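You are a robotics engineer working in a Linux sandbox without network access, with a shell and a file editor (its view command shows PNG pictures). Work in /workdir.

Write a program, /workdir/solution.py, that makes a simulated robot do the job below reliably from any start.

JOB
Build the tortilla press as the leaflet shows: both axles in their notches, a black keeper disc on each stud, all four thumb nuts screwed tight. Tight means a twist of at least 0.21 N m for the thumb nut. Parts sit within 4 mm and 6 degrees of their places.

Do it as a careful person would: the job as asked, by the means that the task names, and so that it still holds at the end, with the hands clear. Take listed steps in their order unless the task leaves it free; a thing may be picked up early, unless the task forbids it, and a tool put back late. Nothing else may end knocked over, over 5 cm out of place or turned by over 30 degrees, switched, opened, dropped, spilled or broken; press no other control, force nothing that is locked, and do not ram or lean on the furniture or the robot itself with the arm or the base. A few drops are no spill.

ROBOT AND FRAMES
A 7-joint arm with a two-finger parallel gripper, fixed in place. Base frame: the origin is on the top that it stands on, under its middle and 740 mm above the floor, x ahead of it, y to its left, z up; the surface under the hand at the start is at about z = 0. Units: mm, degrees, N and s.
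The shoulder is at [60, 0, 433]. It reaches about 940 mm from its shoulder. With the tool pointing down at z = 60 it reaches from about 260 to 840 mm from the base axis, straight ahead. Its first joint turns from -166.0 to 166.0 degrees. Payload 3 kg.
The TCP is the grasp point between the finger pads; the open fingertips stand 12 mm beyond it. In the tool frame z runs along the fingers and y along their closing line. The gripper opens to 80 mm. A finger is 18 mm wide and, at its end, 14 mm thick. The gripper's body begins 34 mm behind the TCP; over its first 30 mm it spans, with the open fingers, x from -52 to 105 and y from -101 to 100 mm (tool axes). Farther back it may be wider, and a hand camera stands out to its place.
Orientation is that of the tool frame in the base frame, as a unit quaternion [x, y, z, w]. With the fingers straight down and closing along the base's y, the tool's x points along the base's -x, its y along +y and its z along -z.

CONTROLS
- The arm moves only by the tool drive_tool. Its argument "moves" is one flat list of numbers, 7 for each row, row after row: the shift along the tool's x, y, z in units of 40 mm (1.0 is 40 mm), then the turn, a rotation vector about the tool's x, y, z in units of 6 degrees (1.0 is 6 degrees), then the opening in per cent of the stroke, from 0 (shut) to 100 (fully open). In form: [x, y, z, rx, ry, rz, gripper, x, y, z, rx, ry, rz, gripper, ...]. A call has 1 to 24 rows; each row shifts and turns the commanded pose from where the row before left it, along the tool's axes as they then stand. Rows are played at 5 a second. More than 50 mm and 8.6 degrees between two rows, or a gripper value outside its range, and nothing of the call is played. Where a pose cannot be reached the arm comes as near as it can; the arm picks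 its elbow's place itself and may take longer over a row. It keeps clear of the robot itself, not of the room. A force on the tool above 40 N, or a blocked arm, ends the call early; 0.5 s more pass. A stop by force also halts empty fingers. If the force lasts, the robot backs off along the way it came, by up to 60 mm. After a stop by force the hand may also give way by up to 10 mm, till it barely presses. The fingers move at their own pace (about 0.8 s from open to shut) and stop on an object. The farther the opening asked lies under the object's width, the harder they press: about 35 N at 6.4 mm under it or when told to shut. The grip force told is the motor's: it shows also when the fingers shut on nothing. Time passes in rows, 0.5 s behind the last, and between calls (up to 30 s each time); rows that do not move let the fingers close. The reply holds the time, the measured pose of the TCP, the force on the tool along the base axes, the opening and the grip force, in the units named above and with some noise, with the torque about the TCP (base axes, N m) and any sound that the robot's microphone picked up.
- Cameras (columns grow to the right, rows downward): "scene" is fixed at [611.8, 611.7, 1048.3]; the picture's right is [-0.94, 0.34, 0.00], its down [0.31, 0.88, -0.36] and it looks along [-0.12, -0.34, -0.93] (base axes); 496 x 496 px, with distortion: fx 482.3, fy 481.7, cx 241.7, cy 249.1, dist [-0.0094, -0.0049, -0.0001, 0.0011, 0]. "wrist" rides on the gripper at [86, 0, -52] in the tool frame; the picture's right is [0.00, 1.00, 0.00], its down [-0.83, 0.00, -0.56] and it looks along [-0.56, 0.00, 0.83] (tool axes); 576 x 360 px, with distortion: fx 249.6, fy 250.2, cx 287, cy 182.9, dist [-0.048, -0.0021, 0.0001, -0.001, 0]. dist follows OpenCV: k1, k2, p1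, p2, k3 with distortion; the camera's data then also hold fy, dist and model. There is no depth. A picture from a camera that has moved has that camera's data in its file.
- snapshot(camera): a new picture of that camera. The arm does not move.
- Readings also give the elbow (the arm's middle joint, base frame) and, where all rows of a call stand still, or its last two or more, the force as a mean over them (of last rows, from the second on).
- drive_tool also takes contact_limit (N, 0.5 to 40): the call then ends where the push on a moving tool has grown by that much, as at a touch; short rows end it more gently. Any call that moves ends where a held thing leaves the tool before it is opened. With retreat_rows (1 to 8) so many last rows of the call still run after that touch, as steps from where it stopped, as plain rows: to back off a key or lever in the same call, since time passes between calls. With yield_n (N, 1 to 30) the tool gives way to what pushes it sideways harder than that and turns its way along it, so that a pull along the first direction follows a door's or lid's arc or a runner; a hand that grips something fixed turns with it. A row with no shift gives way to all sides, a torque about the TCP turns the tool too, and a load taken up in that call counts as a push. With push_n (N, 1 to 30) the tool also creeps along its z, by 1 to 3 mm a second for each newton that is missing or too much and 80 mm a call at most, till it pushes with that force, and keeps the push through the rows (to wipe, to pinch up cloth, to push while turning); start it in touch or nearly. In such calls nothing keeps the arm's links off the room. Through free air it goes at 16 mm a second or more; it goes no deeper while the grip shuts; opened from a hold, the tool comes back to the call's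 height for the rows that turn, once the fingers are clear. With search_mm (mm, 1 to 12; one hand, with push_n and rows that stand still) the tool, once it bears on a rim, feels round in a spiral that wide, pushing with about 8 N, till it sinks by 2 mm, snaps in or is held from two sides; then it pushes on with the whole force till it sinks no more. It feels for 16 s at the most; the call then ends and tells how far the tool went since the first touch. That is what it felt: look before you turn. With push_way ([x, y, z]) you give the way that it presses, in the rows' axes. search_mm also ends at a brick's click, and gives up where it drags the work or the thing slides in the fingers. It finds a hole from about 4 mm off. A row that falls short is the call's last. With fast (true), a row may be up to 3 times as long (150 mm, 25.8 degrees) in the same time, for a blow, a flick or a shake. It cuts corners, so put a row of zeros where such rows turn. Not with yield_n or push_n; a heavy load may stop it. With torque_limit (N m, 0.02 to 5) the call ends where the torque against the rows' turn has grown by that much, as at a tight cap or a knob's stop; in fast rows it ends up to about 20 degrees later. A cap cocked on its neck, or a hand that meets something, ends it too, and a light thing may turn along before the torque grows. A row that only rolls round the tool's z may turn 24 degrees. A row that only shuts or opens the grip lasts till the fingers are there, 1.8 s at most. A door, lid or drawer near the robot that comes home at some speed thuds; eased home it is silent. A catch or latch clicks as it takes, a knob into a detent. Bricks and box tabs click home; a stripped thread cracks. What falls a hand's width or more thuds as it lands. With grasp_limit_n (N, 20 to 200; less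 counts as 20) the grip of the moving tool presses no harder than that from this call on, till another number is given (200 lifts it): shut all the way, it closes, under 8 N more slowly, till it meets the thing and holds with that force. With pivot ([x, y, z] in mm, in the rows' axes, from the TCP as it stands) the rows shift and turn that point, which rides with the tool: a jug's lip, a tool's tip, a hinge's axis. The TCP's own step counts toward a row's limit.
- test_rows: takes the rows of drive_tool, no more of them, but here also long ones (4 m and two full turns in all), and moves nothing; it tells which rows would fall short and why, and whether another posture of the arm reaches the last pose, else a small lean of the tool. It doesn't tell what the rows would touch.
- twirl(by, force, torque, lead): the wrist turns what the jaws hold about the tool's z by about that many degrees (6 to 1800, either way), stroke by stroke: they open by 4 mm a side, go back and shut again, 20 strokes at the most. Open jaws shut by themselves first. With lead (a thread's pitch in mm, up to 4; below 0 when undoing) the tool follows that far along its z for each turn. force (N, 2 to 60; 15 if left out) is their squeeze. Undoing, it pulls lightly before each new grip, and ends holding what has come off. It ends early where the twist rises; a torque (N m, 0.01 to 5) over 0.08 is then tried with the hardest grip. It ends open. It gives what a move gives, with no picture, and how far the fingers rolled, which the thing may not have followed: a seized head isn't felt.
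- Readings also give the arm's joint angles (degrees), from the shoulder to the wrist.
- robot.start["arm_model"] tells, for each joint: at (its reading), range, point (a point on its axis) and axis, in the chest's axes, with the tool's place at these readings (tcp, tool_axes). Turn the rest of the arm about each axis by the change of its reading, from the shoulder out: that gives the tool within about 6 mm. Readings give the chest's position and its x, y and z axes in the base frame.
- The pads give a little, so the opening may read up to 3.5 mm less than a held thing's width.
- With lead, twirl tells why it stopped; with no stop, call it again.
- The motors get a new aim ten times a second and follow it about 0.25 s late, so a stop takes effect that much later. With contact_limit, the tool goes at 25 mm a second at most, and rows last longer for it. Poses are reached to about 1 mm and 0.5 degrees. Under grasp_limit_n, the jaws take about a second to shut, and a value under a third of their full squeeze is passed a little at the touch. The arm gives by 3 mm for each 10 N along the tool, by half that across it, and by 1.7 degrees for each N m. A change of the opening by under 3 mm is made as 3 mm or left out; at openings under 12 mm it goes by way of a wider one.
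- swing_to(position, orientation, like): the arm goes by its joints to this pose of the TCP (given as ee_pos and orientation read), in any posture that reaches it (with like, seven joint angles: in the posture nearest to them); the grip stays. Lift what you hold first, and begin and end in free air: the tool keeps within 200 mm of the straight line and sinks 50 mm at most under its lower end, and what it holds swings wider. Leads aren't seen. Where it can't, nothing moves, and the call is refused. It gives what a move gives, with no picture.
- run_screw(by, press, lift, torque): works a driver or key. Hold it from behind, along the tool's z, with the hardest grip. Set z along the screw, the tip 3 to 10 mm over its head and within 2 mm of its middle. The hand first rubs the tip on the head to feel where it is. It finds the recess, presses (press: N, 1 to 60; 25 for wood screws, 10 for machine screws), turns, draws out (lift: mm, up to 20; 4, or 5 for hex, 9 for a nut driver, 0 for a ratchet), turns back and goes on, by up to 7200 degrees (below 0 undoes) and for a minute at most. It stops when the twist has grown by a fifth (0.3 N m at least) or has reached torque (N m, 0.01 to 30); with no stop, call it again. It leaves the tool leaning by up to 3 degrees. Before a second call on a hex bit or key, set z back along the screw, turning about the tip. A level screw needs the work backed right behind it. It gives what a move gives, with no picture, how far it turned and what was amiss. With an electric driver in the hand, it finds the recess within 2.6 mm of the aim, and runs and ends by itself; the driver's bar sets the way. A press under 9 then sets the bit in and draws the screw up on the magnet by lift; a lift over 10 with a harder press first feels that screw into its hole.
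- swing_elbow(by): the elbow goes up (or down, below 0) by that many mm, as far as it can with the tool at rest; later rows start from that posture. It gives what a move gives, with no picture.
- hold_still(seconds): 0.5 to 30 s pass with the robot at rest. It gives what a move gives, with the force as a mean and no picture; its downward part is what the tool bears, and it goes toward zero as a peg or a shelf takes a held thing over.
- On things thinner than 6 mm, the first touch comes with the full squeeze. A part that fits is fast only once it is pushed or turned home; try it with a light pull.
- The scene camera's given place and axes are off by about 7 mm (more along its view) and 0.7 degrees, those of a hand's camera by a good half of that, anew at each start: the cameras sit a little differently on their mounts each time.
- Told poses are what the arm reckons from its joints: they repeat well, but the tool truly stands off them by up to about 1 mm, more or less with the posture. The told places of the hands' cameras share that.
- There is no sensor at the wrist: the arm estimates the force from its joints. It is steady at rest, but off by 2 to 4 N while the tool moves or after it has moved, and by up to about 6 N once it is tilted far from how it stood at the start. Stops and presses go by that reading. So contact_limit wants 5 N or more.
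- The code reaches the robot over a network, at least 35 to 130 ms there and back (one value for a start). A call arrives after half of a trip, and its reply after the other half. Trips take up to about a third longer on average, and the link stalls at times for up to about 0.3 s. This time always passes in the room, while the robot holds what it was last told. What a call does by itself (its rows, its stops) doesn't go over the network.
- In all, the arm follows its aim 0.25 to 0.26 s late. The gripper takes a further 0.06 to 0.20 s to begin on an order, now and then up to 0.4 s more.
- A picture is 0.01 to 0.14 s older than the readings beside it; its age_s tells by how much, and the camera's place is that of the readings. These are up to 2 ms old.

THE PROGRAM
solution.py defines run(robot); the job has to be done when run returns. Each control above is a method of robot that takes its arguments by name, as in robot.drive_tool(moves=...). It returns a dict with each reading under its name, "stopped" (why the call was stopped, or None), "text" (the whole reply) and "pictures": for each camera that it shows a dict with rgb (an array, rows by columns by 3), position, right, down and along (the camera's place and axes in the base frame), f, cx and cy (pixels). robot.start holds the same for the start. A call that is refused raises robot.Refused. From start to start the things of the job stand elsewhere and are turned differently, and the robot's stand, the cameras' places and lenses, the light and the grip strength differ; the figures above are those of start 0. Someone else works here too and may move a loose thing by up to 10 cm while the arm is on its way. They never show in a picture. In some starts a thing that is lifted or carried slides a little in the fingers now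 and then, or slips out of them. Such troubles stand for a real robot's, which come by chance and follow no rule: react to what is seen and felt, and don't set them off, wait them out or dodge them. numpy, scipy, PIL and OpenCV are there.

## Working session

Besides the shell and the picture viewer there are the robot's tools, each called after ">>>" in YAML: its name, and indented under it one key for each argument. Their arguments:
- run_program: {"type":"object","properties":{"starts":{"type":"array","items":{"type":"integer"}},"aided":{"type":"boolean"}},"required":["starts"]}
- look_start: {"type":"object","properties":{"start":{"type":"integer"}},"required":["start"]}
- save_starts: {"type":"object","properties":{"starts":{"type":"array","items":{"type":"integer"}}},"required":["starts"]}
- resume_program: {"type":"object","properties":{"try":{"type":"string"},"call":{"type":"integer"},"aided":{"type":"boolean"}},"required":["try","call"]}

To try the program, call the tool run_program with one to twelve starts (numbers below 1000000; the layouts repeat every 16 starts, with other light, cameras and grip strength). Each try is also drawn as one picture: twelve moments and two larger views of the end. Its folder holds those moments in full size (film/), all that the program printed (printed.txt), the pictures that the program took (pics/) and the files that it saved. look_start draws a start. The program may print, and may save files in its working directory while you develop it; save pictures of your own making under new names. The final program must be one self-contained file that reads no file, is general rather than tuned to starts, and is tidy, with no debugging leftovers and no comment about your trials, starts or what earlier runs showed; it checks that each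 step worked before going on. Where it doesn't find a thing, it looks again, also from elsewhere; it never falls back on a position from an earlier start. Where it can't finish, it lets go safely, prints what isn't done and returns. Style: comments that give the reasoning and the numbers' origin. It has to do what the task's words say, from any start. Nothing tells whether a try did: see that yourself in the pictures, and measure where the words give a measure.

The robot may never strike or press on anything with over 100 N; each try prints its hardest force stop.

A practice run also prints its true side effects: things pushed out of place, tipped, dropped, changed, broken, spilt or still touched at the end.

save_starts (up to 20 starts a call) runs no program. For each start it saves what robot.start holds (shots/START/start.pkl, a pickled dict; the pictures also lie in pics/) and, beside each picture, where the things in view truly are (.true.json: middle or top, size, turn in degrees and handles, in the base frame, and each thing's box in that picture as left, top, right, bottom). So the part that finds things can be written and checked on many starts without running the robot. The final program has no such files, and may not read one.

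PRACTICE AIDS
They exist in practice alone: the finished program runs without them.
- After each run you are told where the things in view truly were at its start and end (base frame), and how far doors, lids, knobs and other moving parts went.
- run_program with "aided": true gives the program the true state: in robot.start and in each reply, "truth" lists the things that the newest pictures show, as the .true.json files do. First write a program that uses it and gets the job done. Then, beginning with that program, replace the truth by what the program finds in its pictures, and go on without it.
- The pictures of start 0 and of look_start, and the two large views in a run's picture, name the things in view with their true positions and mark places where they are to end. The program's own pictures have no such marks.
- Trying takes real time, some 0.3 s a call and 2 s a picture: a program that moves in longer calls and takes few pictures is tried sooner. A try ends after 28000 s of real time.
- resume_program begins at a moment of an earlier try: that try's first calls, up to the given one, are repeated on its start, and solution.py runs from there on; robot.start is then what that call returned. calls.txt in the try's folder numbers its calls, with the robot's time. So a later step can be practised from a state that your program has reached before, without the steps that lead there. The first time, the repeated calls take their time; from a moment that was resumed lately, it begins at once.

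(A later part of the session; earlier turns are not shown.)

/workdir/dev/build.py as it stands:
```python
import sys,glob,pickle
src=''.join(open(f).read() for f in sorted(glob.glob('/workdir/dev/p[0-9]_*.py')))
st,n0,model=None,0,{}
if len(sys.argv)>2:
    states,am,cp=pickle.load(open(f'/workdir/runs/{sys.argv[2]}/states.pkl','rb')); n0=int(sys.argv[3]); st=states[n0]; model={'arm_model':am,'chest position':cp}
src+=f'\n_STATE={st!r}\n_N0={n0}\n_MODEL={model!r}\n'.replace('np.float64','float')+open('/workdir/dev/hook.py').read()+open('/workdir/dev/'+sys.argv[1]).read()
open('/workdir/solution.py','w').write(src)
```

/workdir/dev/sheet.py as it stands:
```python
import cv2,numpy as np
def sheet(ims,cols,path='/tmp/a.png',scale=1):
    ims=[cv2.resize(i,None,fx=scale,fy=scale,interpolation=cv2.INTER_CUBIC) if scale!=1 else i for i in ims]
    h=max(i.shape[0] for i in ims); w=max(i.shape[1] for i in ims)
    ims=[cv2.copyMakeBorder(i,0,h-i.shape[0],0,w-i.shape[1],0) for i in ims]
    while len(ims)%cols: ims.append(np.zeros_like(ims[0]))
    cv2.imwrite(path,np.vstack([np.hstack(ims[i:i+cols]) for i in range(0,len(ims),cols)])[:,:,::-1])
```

```bash
cd /workdir/dev; wc -l p*.py hook.py build.py e*.py common.py; cat p1_shapes.py
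```

```text
  299 p1_shapes.py
  274 p2_vision.py
  269 p3_arm.py
  198 p4_job.py
  168 p5_pick.py
   34 hook.py
    7 build.py
   38 e1.py
   34 e2.py
    6 e3.py
   11 e4.py
   32 e5.py
   19 e6.py
   28 e7.py
   22 common.py
 1439 total
"""Build the tortilla press in the leaflet's order: yoke, top plate, posts, lever, discs, nuts.

Every part is found by matching a wire model of it to the pictures. The wrist camera's mount is
calibrated on the press base first. Grasps are chosen by their clearance from all that is known.
A held part is measured again in the fingers, against the base, just before it is set down.

Units are mm, degrees and N. A pose is a 4 x 4 matrix.
"""
import itertools

import cv2
import numpy as np
from scipy.spatial import cKDTree
from scipy.spatial.transform import Rotation

inv, norm = np.linalg.inv, np.linalg.norm


# ---------------------------------------------------------------------------------------- poses

def pose_of(position=(0, 0, 0), rotation=np.eye(3)):
    T = np.eye(4)
    T[:3, :3], T[:3, 3] = rotation, position
    return T


def twist(v):
    """The pose made of a shift v[:3] and a rotation vector v[3:]."""
    return pose_of(v[:3], Rotation.from_rotvec(v[3:], degrees=True).as_matrix())


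def untwist(T):
    return np.r_[T[:3, 3], Rotation.from_matrix(T[:3, :3]).as_rotvec(degrees=True)]


def flat(x=0., y=0., z=0., yaw=0.):
    return twist([x, y, z, 0, 0, yaw])


def apply(T, points):
    return points @ T[:3, :3].T + T[:3, 3]


def raised(T, dz):
    return flat(z=dz) @ T


def wrap(angle):
    return (angle + 180) % 360 - 180


def yaw_of(T):
    """Heading of a pose's y axis, so that it serves for parts and for the downward tool alike."""
    return np.degrees(np.arctan2(-T[0, 1], T[1, 1]))


def tilt_of(T):
    return np.degrees(np.arccos(min(1., abs(T[2, 2]))))


def heading(angle):
    return np.array([np.cos(np.radians(angle)), np.sin(np.radians(angle)), 0.])


DOWN = pose_of(rotation=np.diag([-1., 1., -1.]))  # the tool with its fingers straight down


# --------------------------------------------------------------------------------------- models

class Shape:
    """A thing in its own frame (z = 0 at its foot): points along its edges, and solid boxes."""

    def __init__(self):
        self.point, self.tangent = np.zeros((0, 3)), np.zeros((0, 3))
        self.edge = np.zeros(0, int)
        self.groove = np.zeros(0, bool)   # a thin dark line, not a step in colour
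        self.search = np.zeros(0, bool)   # level, and seen from any side: used to find the thing
        self.weight, self.radius = np.zeros(0), np.zeros(0)
        self.outward = np.zeros((0, 3))   # at a rounded edge, from the middle of the rounding
        self.boxes = np.zeros((0, 2, 3))
        self.drum = None                  # radius and height of a round part
        self.face = np.zeros((0, 3))      # points at which its colour is read

    def add(self, point, tangent, groove=False, search=False, weight=1., radius=0.):
        n = len(point)
        self.point, self.tangent = np.r_[self.point, point], np.r_[self.tangent, tangent]
        self.edge = np.r_[self.edge, [len(self.edge)] * n]
        self.groove, self.search = np.r_[self.groove, [groove] * n], np.r_[self.search, [search] * n]
        self.weight, self.radius = np.r_[self.weight, [weight] * n], np.r_[self.radius, [radius] * n]
        self.outward = np.r_[self.outward, np.zeros((n, 3))]

    def line(self, a, b, trim=2., gap=2., **kind):
        """Corners are rounded, so a line is trimmed at both ends."""
        a, b = np.array(a, float), np.array(b, float)
        length = norm(b - a)
        along = np.linspace(trim, length - trim, max(2, int((length - 2 * trim) / gap) + 1))
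        self.add(a + along[:, None] * (b - a) / length, np.tile((b - a) / length, (len(along), 1)), **kind)

    def path(self, corners, z, **kind):
        for a, b in zip(corners, corners[1:]):
            self.line([*a, z], [*b, z], **kind)

    def rect(self, x0, x1, y0, y1, z, **kind):
        self.path([(x0, y0), (x1, y0), (x1, y1), (x0, y1), (x0, y0)], z, **kind)

    def ring(self, x, y, z, r, gap=1.2, **kind):
        a = np.linspace(0, 2 * np.pi, int(2 * np.pi * r / gap), endpoint=False)
        self.add(np.c_[x + r * np.cos(a), y + r * np.sin(a), 0 * a + z],
                 np.c_[-np.sin(a), np.cos(a), 0 * a], **kind)

    def rod(self, a, b, r, **kind):
        """A rod's two edges lie where the view grazes it; see outline()."""
        self.line(a, b, radius=r, **kind)
        self.line(a, b, radius=-r, **kind)
        across = r * (np.array(a) == b)
        self.box(*np.c_[np.minimum(a, b) - .7 * across, np.maximum(a, b) + .7 * across].ravel())

    def box(self, x0, x1, y0, y1, z0, z1):
        corners = np.sort([[x0, y0, z0], [x1, y1, z1]], axis=0)
        self.boxes = np.r_[self.boxes, corners[None]]

    def block(self, x0, x1, y0, y1, z0, z1, r, foot=True, gap=3.):
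        """A box whose edges are rounded by r."""
        self.box(x0, x1, y0, y1, z0, z1)
        for z, up in ((z1, 1), (z0, -1))[:1 + foot]:
            corners = [(x0 + r, y0 + r), (x1 - r, y0 + r), (x1 - r, y1 - r), (x0 + r, y1 - r)]
            for a, b in zip(corners, corners[1:] + corners):
                first = len(self.point)
                short = norm(np.subtract(a, b)) < 30   # few points would fix the length too weakly
                self.line([*a, z - up * r], [*b, z - up * r], 1, 1 if short else gap, search=up > 0, radius=r)
                self.outward[first:] = (np.cross(self.tangent[-1], [0, 0, 1]) + [0, 0, up]) / np.sqrt(2)

    def outline(self, eye):
        """The edge points as seen from the eye, and which of them are mere changes of shade."""
        side = np.cross(self.tangent, self.point - eye)
        side /= norm(side, axis=1)[:, None] + 1e-9
        facing = (side * self.outward).sum(1)
        side[facing < 0] *= -1
        soft = self.outward.any(1) & (abs(facing) < .66)  # the view doesn't graze the rounding
        side[soft] = self.outward[soft]
        return self.point + side * self.radius[:, None], soft


# All sizes were measured by fitting these models to close pictures of the parts.
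BASE_TOP = 36.
TALL_STUDS = [(104., -44.), (104., 44.)]      # up to z = 117, in the posts' pockets
SHORT_STUDS = [(-104., -66.), (-104., 66.)]   # up to z = 83, for the yoke
STUD_TOP = {**dict.fromkeys(TALL_STUDS, 117.), **dict.fromkeys(SHORT_STUDS, 83.)}
TRAY_FLOOR = 4.


def base_shape():
    s = Shape()
    s.block(-128, 128, -90, 90, 0, BASE_TOP, 1, foot=False, gap=4)
    for r in (71.7, 50.8):
        s.ring(0, 0, BASE_TOP, r, gap=4, groove=True, search=True)
    for side in (-1, 1):
        s.rect(87.4, 120.6, side * 13.4, side * 60.6, BASE_TOP, trim=3, gap=3, search=True)
    for (x, y), top in STUD_TOP.items():
        s.rod([x, y, BASE_TOP], [x, y, top], 3.8, trim=3, gap=3)
        s.ring(x, y, top, 3.)
    s.face = np.array([[x, y, BASE_TOP] for x in (-120, -90, 0, 84) for y in (-85, 85)])
    return s


def yoke_shape():
    s = Shape()
    for side in (-1, 1):
        inner, outer, notch = side * 31.2, side * 83.8, side * 55
        s.path([(4.5, inner), (18, inner), (18, outer), (-18, outer), (-18, inner), (-4.5, inner)],
               26, trim=1.5, search=True)
        s.path([(-4.5, inner), (-4.5, notch), (4.5, notch), (4.5, inner)], 26, trim=1.5, search=True)
        s.ring(0, side * 66, 26, 4.5, search=True, weight=2.)
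        s.line([side * 18, -31, 8], [side * 18, 31, 8], gap=3)
        s.box(-18, 18, inner, outer, 0, 26)
    s.rect(-18, 18, -84, 84, 0, trim=3, gap=4, weight=.5)
    s.box(-18, 18, -84, 84, 0, 8)
    s.face = np.array([[x, y, 26.] for x in (-11, 11) for y in (-76, -50, 50, 76)])
    return s


def plate_shape():
    s = Shape()
    s.block(-62, 98, -80, 80, 0, 20, 2, gap=4)
    s.block(-5, 21, -72, 72, 20, 44, 3)      # the pressure bar
    s.block(-98, -42, -30, 30, 12, 30, 2, foot=False)   # the hinge tab
    for side in (-1, 1):
        s.rod([-86, side * 30, 22], [-86, side * 53, 22], 3., weight=.5)
    s.face = np.array([[x, y, 20.] for x in (50, 85) for y in (-60, -20, 20, 60)])
    return s


def post_shape():
    s = Shape()
    s.path([(4.5, -22.8), (15.9, -22.8), (15.9, 22.8), (-15.9, 22.8), (-15.9, -22.8), (-4.5, -22.8)],
           64, search=True)
    s.path([(-4.5, -23), (-4.5, -3.8), (4.5, -3.8), (4.5, -23)], 64, trim=1.5, search=True, weight=1.5)
    s.ring(0, 7, 64, 4.5, search=True, weight=2.)
    s.rect(-15.9, 15.9, -22.8, 22.8, 0, trim=3, gap=3, weight=.5)
    for x, y in itertools.product((-15.5, 15.5), (-22.5, 22.5)):
        s.line([x, y, 0], [x, y, 64], gap=4, weight=.7)
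    s.box(-16, 16, -23, 23, 0, 64)
    s.face = np.array([[x, y, 64.] for x in (-10, 10) for y in (-15, 0, 15)])
    return s


def lever_shape():
    s = Shape()
    s.block(-108, 108, -12.5, 12.5, 0, 22, 3)
    for side in (-1, 1):
        s.rod([96, side * 12.5, 10.5], [96, side * 31.5, 10.5], 3., gap=1, weight=.4)
    s.face = np.array([[x, 0, 22.] for x in range(-90, 91, 20)])
    return s


def round_shape(radius, height, bore):
    s = Shape()
    s.ring(0, 0, height, radius, gap=2, search=True)
    s.ring(0, 0, height, bore, search=True, weight=1.5)
    s.ring(0, 0, 0, radius, gap=2, weight=.5)
    for a in (15, 45, 75):  # three boxes inside the circle
        x, y = radius * heading(a)[:2]
        s.box(-x, x, -y, y, 0, height)
    s.drum = radius, height
    s.face = np.array([.65 * radius * heading(a) + [0, 0, height] for a in range(0, 360, 30)])
    return s


def leaflet_shape():
    """A sheet 420 wide that leans back by 30 degrees; as a solid, a flight of low steps."""
    s = Shape()
    s.line([-210, -96, 0], [210, -96, 0], gap=8, search=True)
    s.line([-210, 54, 265], [210, 54, 265], gap=8, search=True)
    for x in (-210, 210):
        s.line([x, -96, 0], [x, 54, 265], gap=6)
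    for z in np.arange(0, 265, 265 / 20):
        s.box(-210, 210, -96 + z * 150 / 265, 96 - z * 36 / 265, z, z + 265 / 20)
    s.face = np.array([[x, -96 + z * 150 / 265, z] for x in range(-200, 201, 50) for z in (10, 90, 170, 255)])
    return s


def tray_shape():
    """Only the rim is a solid: the floor is what the fingers are meant to come down to."""
    s = Shape()
    s.rect(-150, 150, -160, 160, 7, trim=18, gap=6, search=True)
    for side in (-1, 1):
        s.box(side * 145, side * 150, -160, 160, -10, 9)
        s.box(-150, 150, side * 155, side * 160, -10, 9)
    s.face = np.array([[x, y, 7.] for x in (-130, -45, 45, 130) for y in (-140, -50, 50, 140)])
    return s


def stand_shape():
    """The robot's own plate, which overhangs the table, with its foot and the pole on it."""
    s = Shape()
    s.box(-205, 162, -155, 217, 68, 100)
    s.box(-130, 130, -130, 130, 0, 68)
    s.box(-100, 150, -100, 100, 100, 330)
    s.box(-195, -105, 120, 210, 100, 900)
    return s


SHAPES = {"base": base_shape(), "yoke": yoke_shape(), "plate": plate_shape(), "post": post_shape(),
          "lever": lever_shape(), "disc": round_shape(19.8, 9., 5.), "nut": round_shape(14.5, 15., 4.2),
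          "leaflet": leaflet_shape(), "tray": tray_shape(), "stand": stand_shape()}


class Thing:
    def __init__(self, kind, pose, score=1.):
        self.kind, self.shape, self.pose, self.score = kind, SHAPES[kind], pose, score

    @property
    def position(self):
        return self.pose[:3, 3]

    def corners(self):
        """The corners of its boxes in the room, eight a box."""
        pick = np.array(list(itertools.product((0, 1), repeat=3)))
        return apply(self.pose, self.shape.boxes[:, pick, np.arange(3)])

    def distance(self, points):
        return box_distance(apply(inv(self.pose), points), self.shape.boxes)


def box_distance(points, boxes):
    """Each point's distance from the nearest of the boxes; below zero inside."""
    out = np.maximum(boxes[:, None, 0] - points, points - boxes[:, None, 1])
    return (norm(np.maximum(out, 0), axis=2) + np.minimum(out.max(2), 0)).min(0)


def blocked(points, eye, boxes, margin):
    """Whether any of the boxes, grown by the margin, lies between each point and the eye."""
    ray = eye - points
    ray = np.where(abs(ray) < 1e-6, 1e-6, ray)
    a, b = (boxes[:, None, 0] - margin - points) / ray, (boxes[:, None, 1] + margin - points) / ray
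    enter, leave = np.minimum(a, b).max(2), np.maximum(a, b).min(2)
    return ((leave > np.maximum(enter, 0)) & (enter < 1)).any(0)
```

```bash
cd /workdir/dev; cat p2_vision.py
```

```text
# ------------------------------------------------------------------------------------- pictures

class View:
    """One picture and its camera; `mount` corrects the camera's told pose."""

    def __init__(self, picture, mount=np.zeros(6), finger_gap=None):
        self.rgb = picture["rgb"]
        self.smooth = cv2.GaussianBlur(self.rgb.astype(np.float32), (0, 0), .7)
        self.focal = np.array([picture["f"], picture["fy"]])
        self.centre, self.dist = np.array([picture["cx"], picture["cy"]]), np.array(picture["dist"])
        axes = np.column_stack([picture["right"], picture["down"], picture["along"]])
        self.told = pose_of(picture["position"], Rotation.from_matrix(axes).as_matrix())
        self.pose = self.told @ twist(mount)
        self.tool = self.told @ inv(CAMERA)   # of use for the wrist camera alone
        self.free = np.zeros(self.rgb.shape[:2], np.uint8)
        self.free[4:-4, 4:-4] = 1
        if finger_gap is not None:
            self.hide_fingers(finger_gap)

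    def hide_fingers(self, gap):
        """Mask each finger's tip and shank, taken as boxes in the tool frame."""
        for side in (-1, 1):
            for xs, ys, zs in (((-10, 10), (-1, 16), (-9, 13)), ((-12, 11), (8, 28), (-34, -8))):
                corners = np.array(list(itertools.product(xs, side * (gap / 2 + np.array(ys)), zs)))
                uv = self.project(apply(self.tool, corners))
                cv2.fillConvexPoly(self.free, cv2.convexHull(uv.round().astype(np.int32)), 0)

    @property
    def eye(self):
        return self.pose[:3, 3]

    def project(self, points, pose=None):
        pose = self.pose if pose is None else pose
        q = (points - pose[:3, 3]) @ pose[:3, :3]
        x, y = (q[..., i] / np.maximum(q[..., 2], 1.) for i in (0, 1))
        r2 = np.minimum(x * x + y * y, 3.)  # the lens model folds over far outside the picture
        k1, k2, p1, p2, k3 = self.dist
        gain = 1 + r2 * (k1 + r2 * (k2 + r2 * k3))
        return np.stack([x * gain + 2 * p1 * x * y + p2 * (r2 + 2 * x * x),
                         y * gain + p1 * (r2 + 2 * y * y) + 2 * p2 * x * y], -1) * self.focal + self.centre

    def read(self, image, uv):
        uv = uv.astype(np.float32)
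        return cv2.remap(image, uv[..., 0], uv[..., 1], cv2.INTER_LINEAR)

    def sees(self, points, others=()):
        seen = self.read(self.free, self.project(points)[None])[0] > 0
        for other in others:
            back = inv(other.pose)
            seen &= ~blocked(apply(back, points), apply(back, self.eye), other.shape.boxes, .5)
        return seen

    def grain(self, points):
        """The length on a level surface that one pixel covers at these points."""
        ray = points - self.eye
        return norm(ray, axis=-1) ** 2 / np.maximum(-ray[..., 2], 1.) / self.focal[0]

    def colour(self, thing, others=()):
        face = apply(thing.pose, thing.shape.face)
        face = face[self.sees(face, others)]
        return np.median(self.read(self.smooth, self.project(face)[None])[0], 0) if len(face) else None

    def edges(self, thing, others, reach):
        """Look across each visible edge of the model, up to `reach` pixels, for the picture's edge.

        Returns the model points' numbers, the pixels found, the normals and the edges' strengths.
        """
        shape, T = thing.shape, thing.pose
        eye = apply(inv(T), self.eye)
        local, soft = shape.outline(eye)
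        points = apply(T, local)
        ok = self.sees(points, others) & ~soft
        if shape.drum:
            ok &= (local[:, 2] > 0) | (((eye - local) * local)[:, :2].sum(1) > 0)
        elif thing.kind != "leaflet":
            ok &= ~blocked(local, eye, shape.boxes, -.9)
        uv = self.project(points)
        along = self.project(points + shape.tangent @ T[:3, :3].T) - uv
        along /= norm(along, axis=1)[:, None] + 1e-9
        # Two edges that run side by side within the blur can't be told apart: keep the main one.
        index = np.flatnonzero(ok)
        a, b = index[cKDTree(uv[index]).query_pairs(2.5, output_type="ndarray")].T
        close = (shape.edge[a] != shape.edge[b]) & (abs((along[a] * along[b]).sum(1)) > .9)
        a, b = a[close], b[close]
        ok[a[~shape.search[a]]] = ok[b[~shape.search[b]]] = False
        index = np.flatnonzero(ok)
        uv, along = uv[index], along[index]
        normal = along[:, ::-1] * [-1, 1]
        if not len(index):
            return index, uv, normal, np.zeros(0)
        steps = np.arange(-reach - 2, reach + 2.1, .5)
        across = uv[:, None] + steps[:, None] * normal[:, None]
        profile = sum(self.read(self.smooth, across + k * along[:, None]) for k in (-1, 0, 1)) / 3
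        step = norm(profile[:, 6:-2] - profile[:, 2:-6], axis=2)
        groove = np.maximum((profile[:, 8:] + profile[:, :-8]) / 2 - profile[:, 4:-4], 0).sum(2)
        contrast = np.where(shape.groove[index, None], groove, step)
        steps = steps[4:-4]
        peak = (contrast[:, 1:-1] >= contrast[:, :-2]) & (contrast[:, 1:-1] > contrast[:, 2:])
        best = np.argmax(peak * contrast[:, 1:-1] * np.exp(-(steps[1:-1] / reach) ** 2), 1) + 1
        left, top, right = (contrast[np.arange(len(index)), best + k] for k in (-1, 0, 1))
        offset = steps[best] + np.clip(.25 * (left - right) / np.minimum(left - 2 * top + right, -1e-6), -.5, .5)
        # Grain and noise reach about 5 grey levels; from 20 on an edge counts in full.
        return index, uv + normal * offset[:, None], normal, np.clip((top - 5) / 15, 0, 1) * peak.any(1)


# The wrist camera in the tool frame, as the robot's description gives it.
CAMERA = pose_of([86.3, 0, -52], np.column_stack([[0, 1, 0], [-.8271, 0, -.562], [-.562, 0, .8271]]))
MOUNT_ERROR = np.array([4, 4, 4, .5, .5, .5])

# How far a pose may differ from a guess: shifts along, then turns about, the thing's own axes.
LEVEL = np.array([20, 20, 2, .05, .05, 20])
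ASKEW = np.array([20, 20, 4, 10, 10, 20])


def fit(thing, views, spread=LEVEL, others=(), reaches=(4, 3, 2, 1.5), frame=np.eye(4), mount=None):
    """Move the thing till its edges lie on those of the pictures; sets its pose and its score.

    The pose is held to the guess by `spread`, along the axes of `frame` (given in the thing's own).
    With a `mount`, the camera's mount is fitted too, and returned.
    """
    shape, guess, unframe = thing.shape, thing.pose @ frame, inv(frame)
    x = np.zeros(6) if mount is None else np.r_[np.zeros(6), mount]
    prior = 1 / np.r_[spread, MOUNT_ERROR][:len(x)]
    for reach in reaches:
        found = [(view, *view.edges(thing, others, reach)) for view in views]
        found = [(view, shape.outline(apply(inv(thing.pose), view.eye))[0][i], uv, normal, strength, i)
                 for view, i, uv, normal, strength in found if len(i)]
        if not found:
            thing.score = 0.
            return mount

        def misses(x):
            T = guess @ twist(x[:6]) @ unframe
            return np.concatenate([
                ((view.project(apply(T, local), None if mount is None else view.told @ twist(x[6:])) - uv)
                 * normal).sum(1) for view, local, uv, normal, _, _ in found])

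        strength = np.concatenate([f[4] for f in found])
        index = np.concatenate([f[5] for f in found])
        miss = misses(x)
        jacobian = np.column_stack([misses(x + d) - miss for d in np.eye(len(x)) * .01]) / .01
        step = np.zeros(len(x))
        for _ in range(5):
            weight = strength * shape.weight[index] / (1 + ((miss + jacobian @ step) / (reach / 3)) ** 2)
            step = -np.linalg.solve((jacobian.T * weight) @ jacobian + np.diag(prior ** 2),
                                    (jacobian.T * weight) @ miss + prior ** 2 * x)
        x = x + step
        thing.pose = guess @ twist(x[:6]) @ unframe
        if mount is not None:
            for view in views:
                view.pose = view.told @ twist(x[6:])
    # The score is the share of the visible edges that the pictures confirm.
    hit = np.minimum(2 * strength, 1) * (abs(miss + jacobian @ step) < .8)
    thing.score = float(hit @ shape.weight[index] / (shape.weight[index].sum() + 8))
    return None if mount is None else x[6:]


def coloured_right(kind, rgb):
    """Wide limits, for the light and the cameras' colour casts differ, and brass may glare white."""
    r, g, b = np.moveaxis(rgb, -1, 0) + 1.
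    if kind in ("base", "plate"):
        return (r > 1.15 * g) & (g > 1.3 * b) & (g > 60)
    if kind in ("yoke", "post"):
        return (r > 1.12 * g) & (r < 2.2 * g) & (g < 150)
    if kind == "lever":
        return (r > 1.45 * g) & (g < 1.4 * b)
    if kind == "disc":
        return (r < 1.4 * b) & (g < 160)
    if kind == "nut":
        return (g > 1.4 * b) & (r < 1.6 * g) | (g > 215)
    if kind == "tray":
        return (r < 2 * b) & (g < 170)
    return (r < 1.65 * b) & (g > 80)


class Survey:
    """Pictures laid onto level planes over a square of the table, and searched there."""

    # Cell size, and the step and the range of the turns tried: the rim moves by about a cell a step.
    SEARCH = {"base": (3., 3, 360), "leaflet": (5., 2, 360), "tray": (5., 3, 180), "plate": (3., 4, 360),
              "lever": (3., 3, 180), "yoke": (1.5, 3, 180),
              "post": (1.5, 10, 360), "disc": (1.5, 360, 360), "nut": (1.5, 360, 360)}

    def __init__(self, views, low, high, others=()):
        self.views, self.low, self.high, self.others = views, np.array(low), np.array(high), list(others)
        self.layers = {}

    def layer(self, z, cell):
        """At height z: the edges' direction, as a vector of the doubled angle, and the colour."""
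        if (z, cell) not in self.layers:
            x, y = np.meshgrid(*(np.arange(a, b, cell) for a, b in zip(self.low, self.high)))
            points = np.stack([x, y, 0 * x + z], -1).astype(np.float32)
            total, weights = np.zeros(x.shape, np.complex64), np.full(x.shape, 1e-6, np.float32)
            colour = np.zeros(points.shape, np.float32)
            for view in self.views:
                uv, grain = view.project(points), view.grain(points)
                free = view.free.copy()
                for other in self.others:
                    for box in other.corners():
                        if box[:, 2].max() > z + 3 and ((box - view.eye) @ view.pose[:3, 2]).min() > 10:
                            box[:, 2] = np.maximum(box[:, 2], z)
                            outline = np.clip(view.project(box), -3000, 3000).astype(np.int32)
                            cv2.fillConvexPoly(free, cv2.convexHull(outline), 0)
                seen = cv2.erode(view.read(free, uv), np.ones((3, 3), np.uint8))
                rgb = view.read(view.smooth, uv)
                image = cv2.GaussianBlur(np.log(rgb + 40), (0, 0), .7)
                gradient = cv2.Sobel(image, -1, 1, 0) + 1j * cv2.Sobel(image, -1, 0, 1)
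                edge = (gradient ** 2).sum(2) * np.clip(grain / cell, 1, 2) ** 2
                weight = seen / np.maximum(grain, .6) ** 4  # the sharpest view of a spot counts most
                total += weight * edge / (abs(edge) + .12)
                colour += weight[..., None] * rgb
                weights += weight
            total /= weights
            self.layers[z, cell] = (cv2.GaussianBlur(np.dstack([total.real, total.imag]), (0, 0), .7),
                                    colour / weights[..., None])
        return self.layers[z, cell]

    def guesses(self, kind, floor, count):
        """The poses at which the thing's top edges match the layers best."""
        shape, (cell, turn, turns) = SHAPES[kind], self.SEARCH[kind]
        corner = (shape.point + np.sqrt(2) * shape.outward * shape.radius[:, None]).round(3)
        point, tangent, weight = (a[shape.search] for a in (corner, shape.tangent, shape.weight))
        half = int(norm(point[:, :2], axis=1).max() / cell) + 2
        best = best_yaw = None
        for yaw in range(0, turns, turn):
            spin = np.exp(1j * np.radians(yaw))
            at = (point[:, 0] + 1j * point[:, 1]) * spin / cell + half * (1 + 1j)
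            normal = -((tangent[:, 0] + 1j * tangent[:, 1]) * spin) ** 2 * weight / weight.sum()
            match = 0
            for z in np.unique(point[:, 2]):
                on = point[:, 2] == z
                stamp = np.zeros((2 * half + 1, 2 * half + 1, 2), np.float32)
                np.add.at(stamp, (at[on].imag.round().astype(int), at[on].real.round().astype(int)),
                          np.c_[normal[on].real, normal[on].imag])
                layer = cv2.copyMakeBorder(self.layer(z + floor, cell)[0], *[half] * 4, cv2.BORDER_CONSTANT)
                match = match + cv2.matchTemplate(layer, stamp, cv2.TM_CCORR)
            if best is None:
                best, best_yaw = match, np.zeros(match.shape)
            best_yaw[match > best], best = yaw, np.maximum(best, match)
        if kind != "leaflet":  # the colour of the face, at each cell's best turn
            right = coloured_right(kind, self.layer(shape.face[0, 2] + floor, cell)[1]).astype(np.float32)
            rows, columns = np.indices(best.shape)
            spin = np.exp(1j * np.radians(best_yaw)) / cell
            spots = (columns + 1j * rows + (x + 1j * y) * spin for x, y, _ in shape.face)
            best *= sum(cv2.remap(right, np.float32(at.real), np.float32(at.imag), cv2.INTER_LINEAR)
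                        for at in spots) / len(shape.face)
        for _ in range(count):
            row, column = np.unravel_index(best.argmax(), best.shape)
            if best[row, column] < .1:
                return
            yield flat(*(self.low + [column * cell, row * cell]), floor, best_yaw[row, column])
            cv2.circle(best, (int(column), int(row)), int(max(15 / cell, half / 3)), 0, -1)

    def best_views(self, thing, count=3):
        points = apply(thing.pose, thing.shape.point[thing.shape.search])
        worth = [(view.sees(points, self.others) / view.grain(points)).mean() for view in self.views]
        return [self.views[i] for i in np.argsort(worth)[::-1][:count] if worth[i] > .5 * max(worth)]

    def find(self, kind, count, floor=TRAY_FLOOR / 2, reaches=(4, 3, 2, 1.5)):
        """Up to `count` fitted candidates of the right colour, the best first."""
        found = []
        for pose in self.guesses(kind, floor, count):
            ends = (0, 180) if kind in ("lever", "base", "post") else (0,)
            rivals = [Thing(kind, pose @ flat(yaw=yaw)) for yaw in ends]
            views = self.best_views(rivals[0])
            for rival in rivals:
                fit(rival, views, LEVEL, self.others, reaches)
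            thing = max(rivals, key=lambda rival: rival.score)
            colours = [view.colour(thing, self.others) for view in views]
            if any(rgb is not None and coloured_right(kind, rgb) for rgb in colours):
                found.append(thing)
        return sorted(found, key=lambda thing: -thing.score)
```

```bash
cd /workdir/dev; cat p3_arm.py
```

```text
# ------------------------------------------------------------------------------ reach and room

SHOULDER = np.array([60., 0., 433.])
FINGERTIP = 12.   # beyond the TCP


def polar(position):
    """Distance and direction of a place from the first joint's axis."""
    x, y = position[:2] - SHOULDER[:2]
    return np.hypot(x, y), np.degrees(np.arctan2(y, x))


def roll_of(tool):
    """The tool's heading against the arm's. The last joint allows about -119 to 209 degrees."""
    upright = twist(np.r_[0, 0, 0, -lean_of(tool)]) @ tool
    return wrap(yaw_of(upright) - polar(tool[:3, 3])[1] - 45) + 45


def lean_of(tool):
    """The rotation vector that takes straight down to the tool's z."""
    axis = np.cross([0, 0, -1.], tool[:3, 2])
    return axis / (norm(axis) + 1e-12) * tilt_of(tool)


def tool_at(radius, direction, z, roll, lean):
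    turned = twist(np.r_[0, 0, 0, lean]) @ flat(yaw=direction + roll) @ DOWN
    return pose_of(np.r_[SHOULDER[:2], z] + radius * heading(direction), turned[:3, :3])


class Kinematics:
    def __init__(self, start):
        model, chest = start["arm_model"], np.array(start["chest position"])
        self.at, self.range = np.array(model["at"]), np.array(model["range"])
        self.point, self.axis = np.array(model["point"]) + chest, np.array(model["axis"])
        self.axis /= norm(self.axis, axis=1)[:, None]
        axes = Rotation.from_matrix(np.transpose(model["tool_axes"])).as_matrix()
        self.tool = pose_of(model["tcp"] + chest, axes)

    def forward(self, joints):
        """The tool's pose, and a point on and the direction of each joint's axis."""
        turns = Rotation.from_rotvec(self.axis * np.radians(joints - self.at)[:, None]).as_matrix()
        T, points, axes = np.eye(4), [], []
        for point, axis, turn in zip(self.point, self.axis, turns):
            points.append(apply(T, point))
            axes.append(T[:3, :3] @ axis)
            T = T @ pose_of(point - turn @ point, turn)
        return T @ self.tool, np.array(points), np.array(axes)

    def solve(self, tool):
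        """Joint angles for a pose, with the elbow up and room left at every joint; else None."""
        radius, direction = polar(tool[:3, 3])
        joints = np.array([direction, radius / 9 - 10, 0, np.clip(215 - radius / 5, 60, 160), 0, 25, -roll_of(tool)])
        free = np.array([0, 1, 3, 4, 5, 6])  # the third joint stays at zero, which keeps the elbow up
        for _ in range(25):
            T, points, axes = self.forward(joints)
            turn = Rotation.from_matrix(tool[:3, :3] @ T[:3, :3].T).as_rotvec()
            miss = np.r_[tool[:3, 3] - T[:3, 3], 300 * turn]
            if norm(miss) < .3:
                inside = (joints > self.range[:, 0] + [3, 3, 3, 32, 3, 5, 10]).all()
                return joints if inside and (joints < self.range[:, 1] - [3, 3, 3, 1, 3, 5, 10]).all() else None
            J = np.vstack([np.cross(axes, T[:3, 3] - points).T, 300 * axes.T])[:, free]
            step = np.linalg.solve(J.T @ J + 30 * np.eye(6), J.T @ miss)
            joints[free] += np.degrees(step) / max(1, abs(step).max() / .4)
        return None


def hand_boxes(gap):
    """The hand in the tool frame: the robot's description, refined by touching it on a stud."""
    s = Shape()
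    for side in (-1, 1):
        s.box(-9, 9, side * gap / 2, side * (gap / 2 + 14), -8, FINGERTIP)
        s.box(-10.5, 10.5, side * (gap / 2 + 8), side * (gap / 2 + 26), -34, -8)
    s.box(-21, 21, -101, 101, -60, -34)    # the body, which grows thicker upward
    s.box(-24, 24, -103, 103, -90, -60)
    s.box(-32, 32, -104, 104, -105, -90)
    s.box(-52, -20, -20, 20, -85, -43)     # the block on its back
    for x0, x1, z in ((86, 105, -48), (76, 86, -53), (66, 76, -59), (20, 66, -68)):
        s.box(x0, x1, -18, 18, -100, z)    # the slanting camera and its bracket
    s.box(-52, 52, -104, 104, -145, -105)  # the wrist
    s.box(-52, 52, -52, 52, -260, -145)
    return s.boxes


def box_edges(boxes, gap=6.):
    """Points along the edges of the boxes."""
    points = []
    for box in boxes:
        for axis in range(3):
            ticks = [box[:, k] for k in range(3)]
            ticks[axis] = np.linspace(*box[:, axis], int((box[1, axis] - box[0, axis]) / gap) + 2)
            points += itertools.product(*ticks)
    return np.array(points)


class Body:
    """The hand at one opening, with what it carries, for telling how near it comes to things."""

    # The leaflet's and the stand's models are the least exact.
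    MARGIN = {"leaflet": 6., "stand": 4.}

    def __init__(self, gap, load=None, grip=None):
        self.boxes = hand_boxes(gap)
        self.points = box_edges(self.boxes)
        self.hull = self.points[self.points[:, 2] <= -34]
        self.load = None if load is None else (load.shape.boxes, grip)
        if load is not None:
            self.points = np.r_[self.points, apply(grip, box_edges(load.shape.boxes))]

    def clearance(self, tool, things, enough=30.):
        """Two boxes are nearest at an edge of one or a corner of the other, so both are tried."""
        points, back = apply(tool, self.points), inv(tool)
        low, high = points.min(0) - enough, points.max(0) + enough
        least = min(enough, apply(tool, self.hull)[:, 2].min() - TRAY_FLOOR)
        for thing in things:
            corners = thing.corners().reshape(-1, 3)
            a, b = corners.min(0), corners.max(0)
            if (a > high).any() or (b < low).any():
                continue
            corners = apply(back, corners)
            gaps = [box_distance(corners, self.boxes)]
            if self.load:
                gaps.append(box_distance(apply(inv(self.load[1]), corners), self.load[0]))
            near = points[((points > a - enough) & (points < b + enough)).all(1)]
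            if len(near):
                gaps.append(thing.distance(near))
            least = min(least, np.concatenate(gaps).min() - self.MARGIN.get(thing.kind, 0))
        return least


# -------------------------------------------------------------------------------------- the arm

class Trouble(Exception):
    """A step went wrong; the text says how."""


class Dropped(Trouble):
    pass


class Moved(Trouble):
    pass


class Arm:
    def __init__(self, robot):
        self.robot, self.kinematics = robot, Kinematics(robot.start)
        self.mount = np.zeros(6)
        self.biases = [View(robot.start["pictures"]["wrist"]).tool[:3, 3] - robot.start["ee_pos"]]
        self.note(robot.start)
        self.opening = self.gap
        self.held = None   # the thing in the fingers
        self.grip = None   # and its pose in the tool frame

    def note(self, reply):
        self.pose = pose_of(reply["ee_pos"] + np.median(self.biases, 0),
                            Rotation.from_quat(reply["orientation"]).as_matrix())
        self.gap, self.reply = reply["finger_gap"], reply
        return reply["stopped"]

    def look(self):
        """A wrist picture. Its camera's place tells the tool's pose more finely than the readings do."""
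        view = View(self.robot.snapshot(camera="wrist")["pictures"]["wrist"], self.mount, self.gap)
        self.biases.append(view.tool[:3, 3] - self.reply["ee_pos"])
        self.pose = view.tool
        return view

    def body(self):
        return Body(self.gap if self.held else self.opening, self.held, self.grip)

    def rows(self, poses, start):
        steps = [untwist(inv(a) @ b) / [40, 40, 40, 6, 6, 6] for a, b in zip([start] + poses, poses)]
        return [float(x) for step in steps for x in (*step, min(100, self.opening / .8))]

    def play(self, poses, **options):
        """Drive through the poses, a row each. Returns why the arm stopped early, or None."""
        start = self.pose
        for first in range(0, len(poses), 24):
            part = poses[first:first + 24]
            stopped = self.note(self.robot.drive_tool(moves=self.rows(part, start), **options))
            if self.held and self.gap < 8:
                kind, self.held = self.held.kind, None
                raise Dropped(f"the {kind} slipped out of the fingers")
            if stopped:
                return stopped
            start = part[-1]
        return None

    def line(self, goal, step=30., rest=0, **options):
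        way = untwist(inv(self.pose) @ goal)
        count = int(max(norm(way[:3]) / step, norm(way[3:]) / 6)) + 1
        return self.play([self.pose @ twist(way * (k + 1) / count) for k in range(count)] + [goal] * rest, **options)

    def settle(self, goal, points=np.zeros((1, 3)), within=.4, tries=5):
        """Friction leaves the arm up to 1 mm off; nudge it till these tool points are nearer than that."""
        for _ in range(tries):
            miss = apply(self.pose, points) - apply(goal, points)
            if norm(miss[:, :2], axis=1).max() < within and abs(miss[:, 2]).max() < 2 * within:
                return
            self.play([self.pose @ twist(.7 * untwist(inv(self.pose) @ goal))])

    def fingers(self, opening):
        self.opening = opening
        self.note(self.robot.drive_tool(moves=self.rows([self.pose] * 2, self.pose)))

    def reaches(self, tool, things=()):
        """Whether the joints allow the pose, with the wrist and the forearm clear of tall things."""
        joints = self.kinematics.solve(tool)
        if joints is None:
            return False
        elbow, wrist = self.kinematics.forward(joints)[1][[3, 4]]
        forearm = np.linspace(wrist, elbow, 6)
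        return all(thing.distance(forearm).min() > 90 for thing in things if thing.kind in ("leaflet", "base"))

    def within_reach(self, tool):
        """The pose, shifted toward the middle of the arm's range as far as it has to be."""
        radius, direction = polar(tool[:3, 3])
        for shift in np.arange(0, 400, 12):
            moved = flat(*np.sign(520 - radius) * shift * heading(direction)) @ tool
            if self.kinematics.solve(moved) is not None:
                return moved
        return tool

    def sweep(self, a, b, step=36):
        """Poses from a to b round the robot, so that the last joint never has to pass its stop."""
        ends = np.array([[*polar(T[:3, 3]), T[2, 3], roll_of(T), *lean_of(T)] for T in (a, b)])
        change = ends[1] - ends[0]
        length = norm([change[0], np.radians(change[1]) * ends[:, 0].max(), change[2]])
        turn = norm([change[1] + change[3], *change[4:]])
        count = int(max(length / step, turn / 7)) + 1
        return [tool_at(*v[:4], v[4:]) for v in np.linspace(*ends, count + 1)[1:]]

    def shaft(self, end, height, body, things, wanted):
        """Poses from an end of a way up to the height, with a step aside first if something overhangs."""
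        wanted = min(wanted, body.clearance(end, things) - 1)
        asides = [np.zeros(3)] + [d * heading(a) for d in (30, 60, 90) for a in range(0, 360, 45)]
        for aside in asides:
            beside = flat(*aside) @ end
            top = self.within_reach(raised(beside, height - end[2, 3]))
            poses = [end] + (self.sweep(end, beside, 15) if aside.any() else []) + self.sweep(beside, top)
            fine = self.sweep(end, beside, 10) + self.sweep(beside, top, 15)
            if all(body.clearance(T, things) >= wanted for T in fine) and all(self.reaches(T) for T in poses[1:]):
                return poses
        return None

    def route(self, goal, things):
        """The lowest way up, across and down that keeps well clear of everything."""
        body, lowest = self.body(), max(self.pose[2, 3], goal[2, 3])
        for wanted in (25, 12, 4):
            for height in np.r_[lowest, np.arange(lowest + 20, 420, 25)]:
                rise, fall = (self.shaft(end, height, body, things, wanted) for end in (self.pose, goal))
                if not rise or not fall:
                    break
                across = self.sweep(rise[-1], fall[-1])
                if (all(body.clearance(T, things) >= wanted for T in across)
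                        and all(self.reaches(T, things) for T in across)):
                    return rise[1:] + across + fall[-2::-1] + [goal]
        raise Trouble("there is no clear way for the arm")

    def travel(self, goal, things):
        for _ in range(3):
            stopped = self.play(self.route(goal, things))
            miss = untwist(inv(self.pose) @ goal)
            if norm(miss[:3]) < 5 and norm(miss[3:]) < 2:
                return
            if stopped and "force" in stopped:
                break
        raise Trouble(f"the arm did not get there ({stopped})")
```

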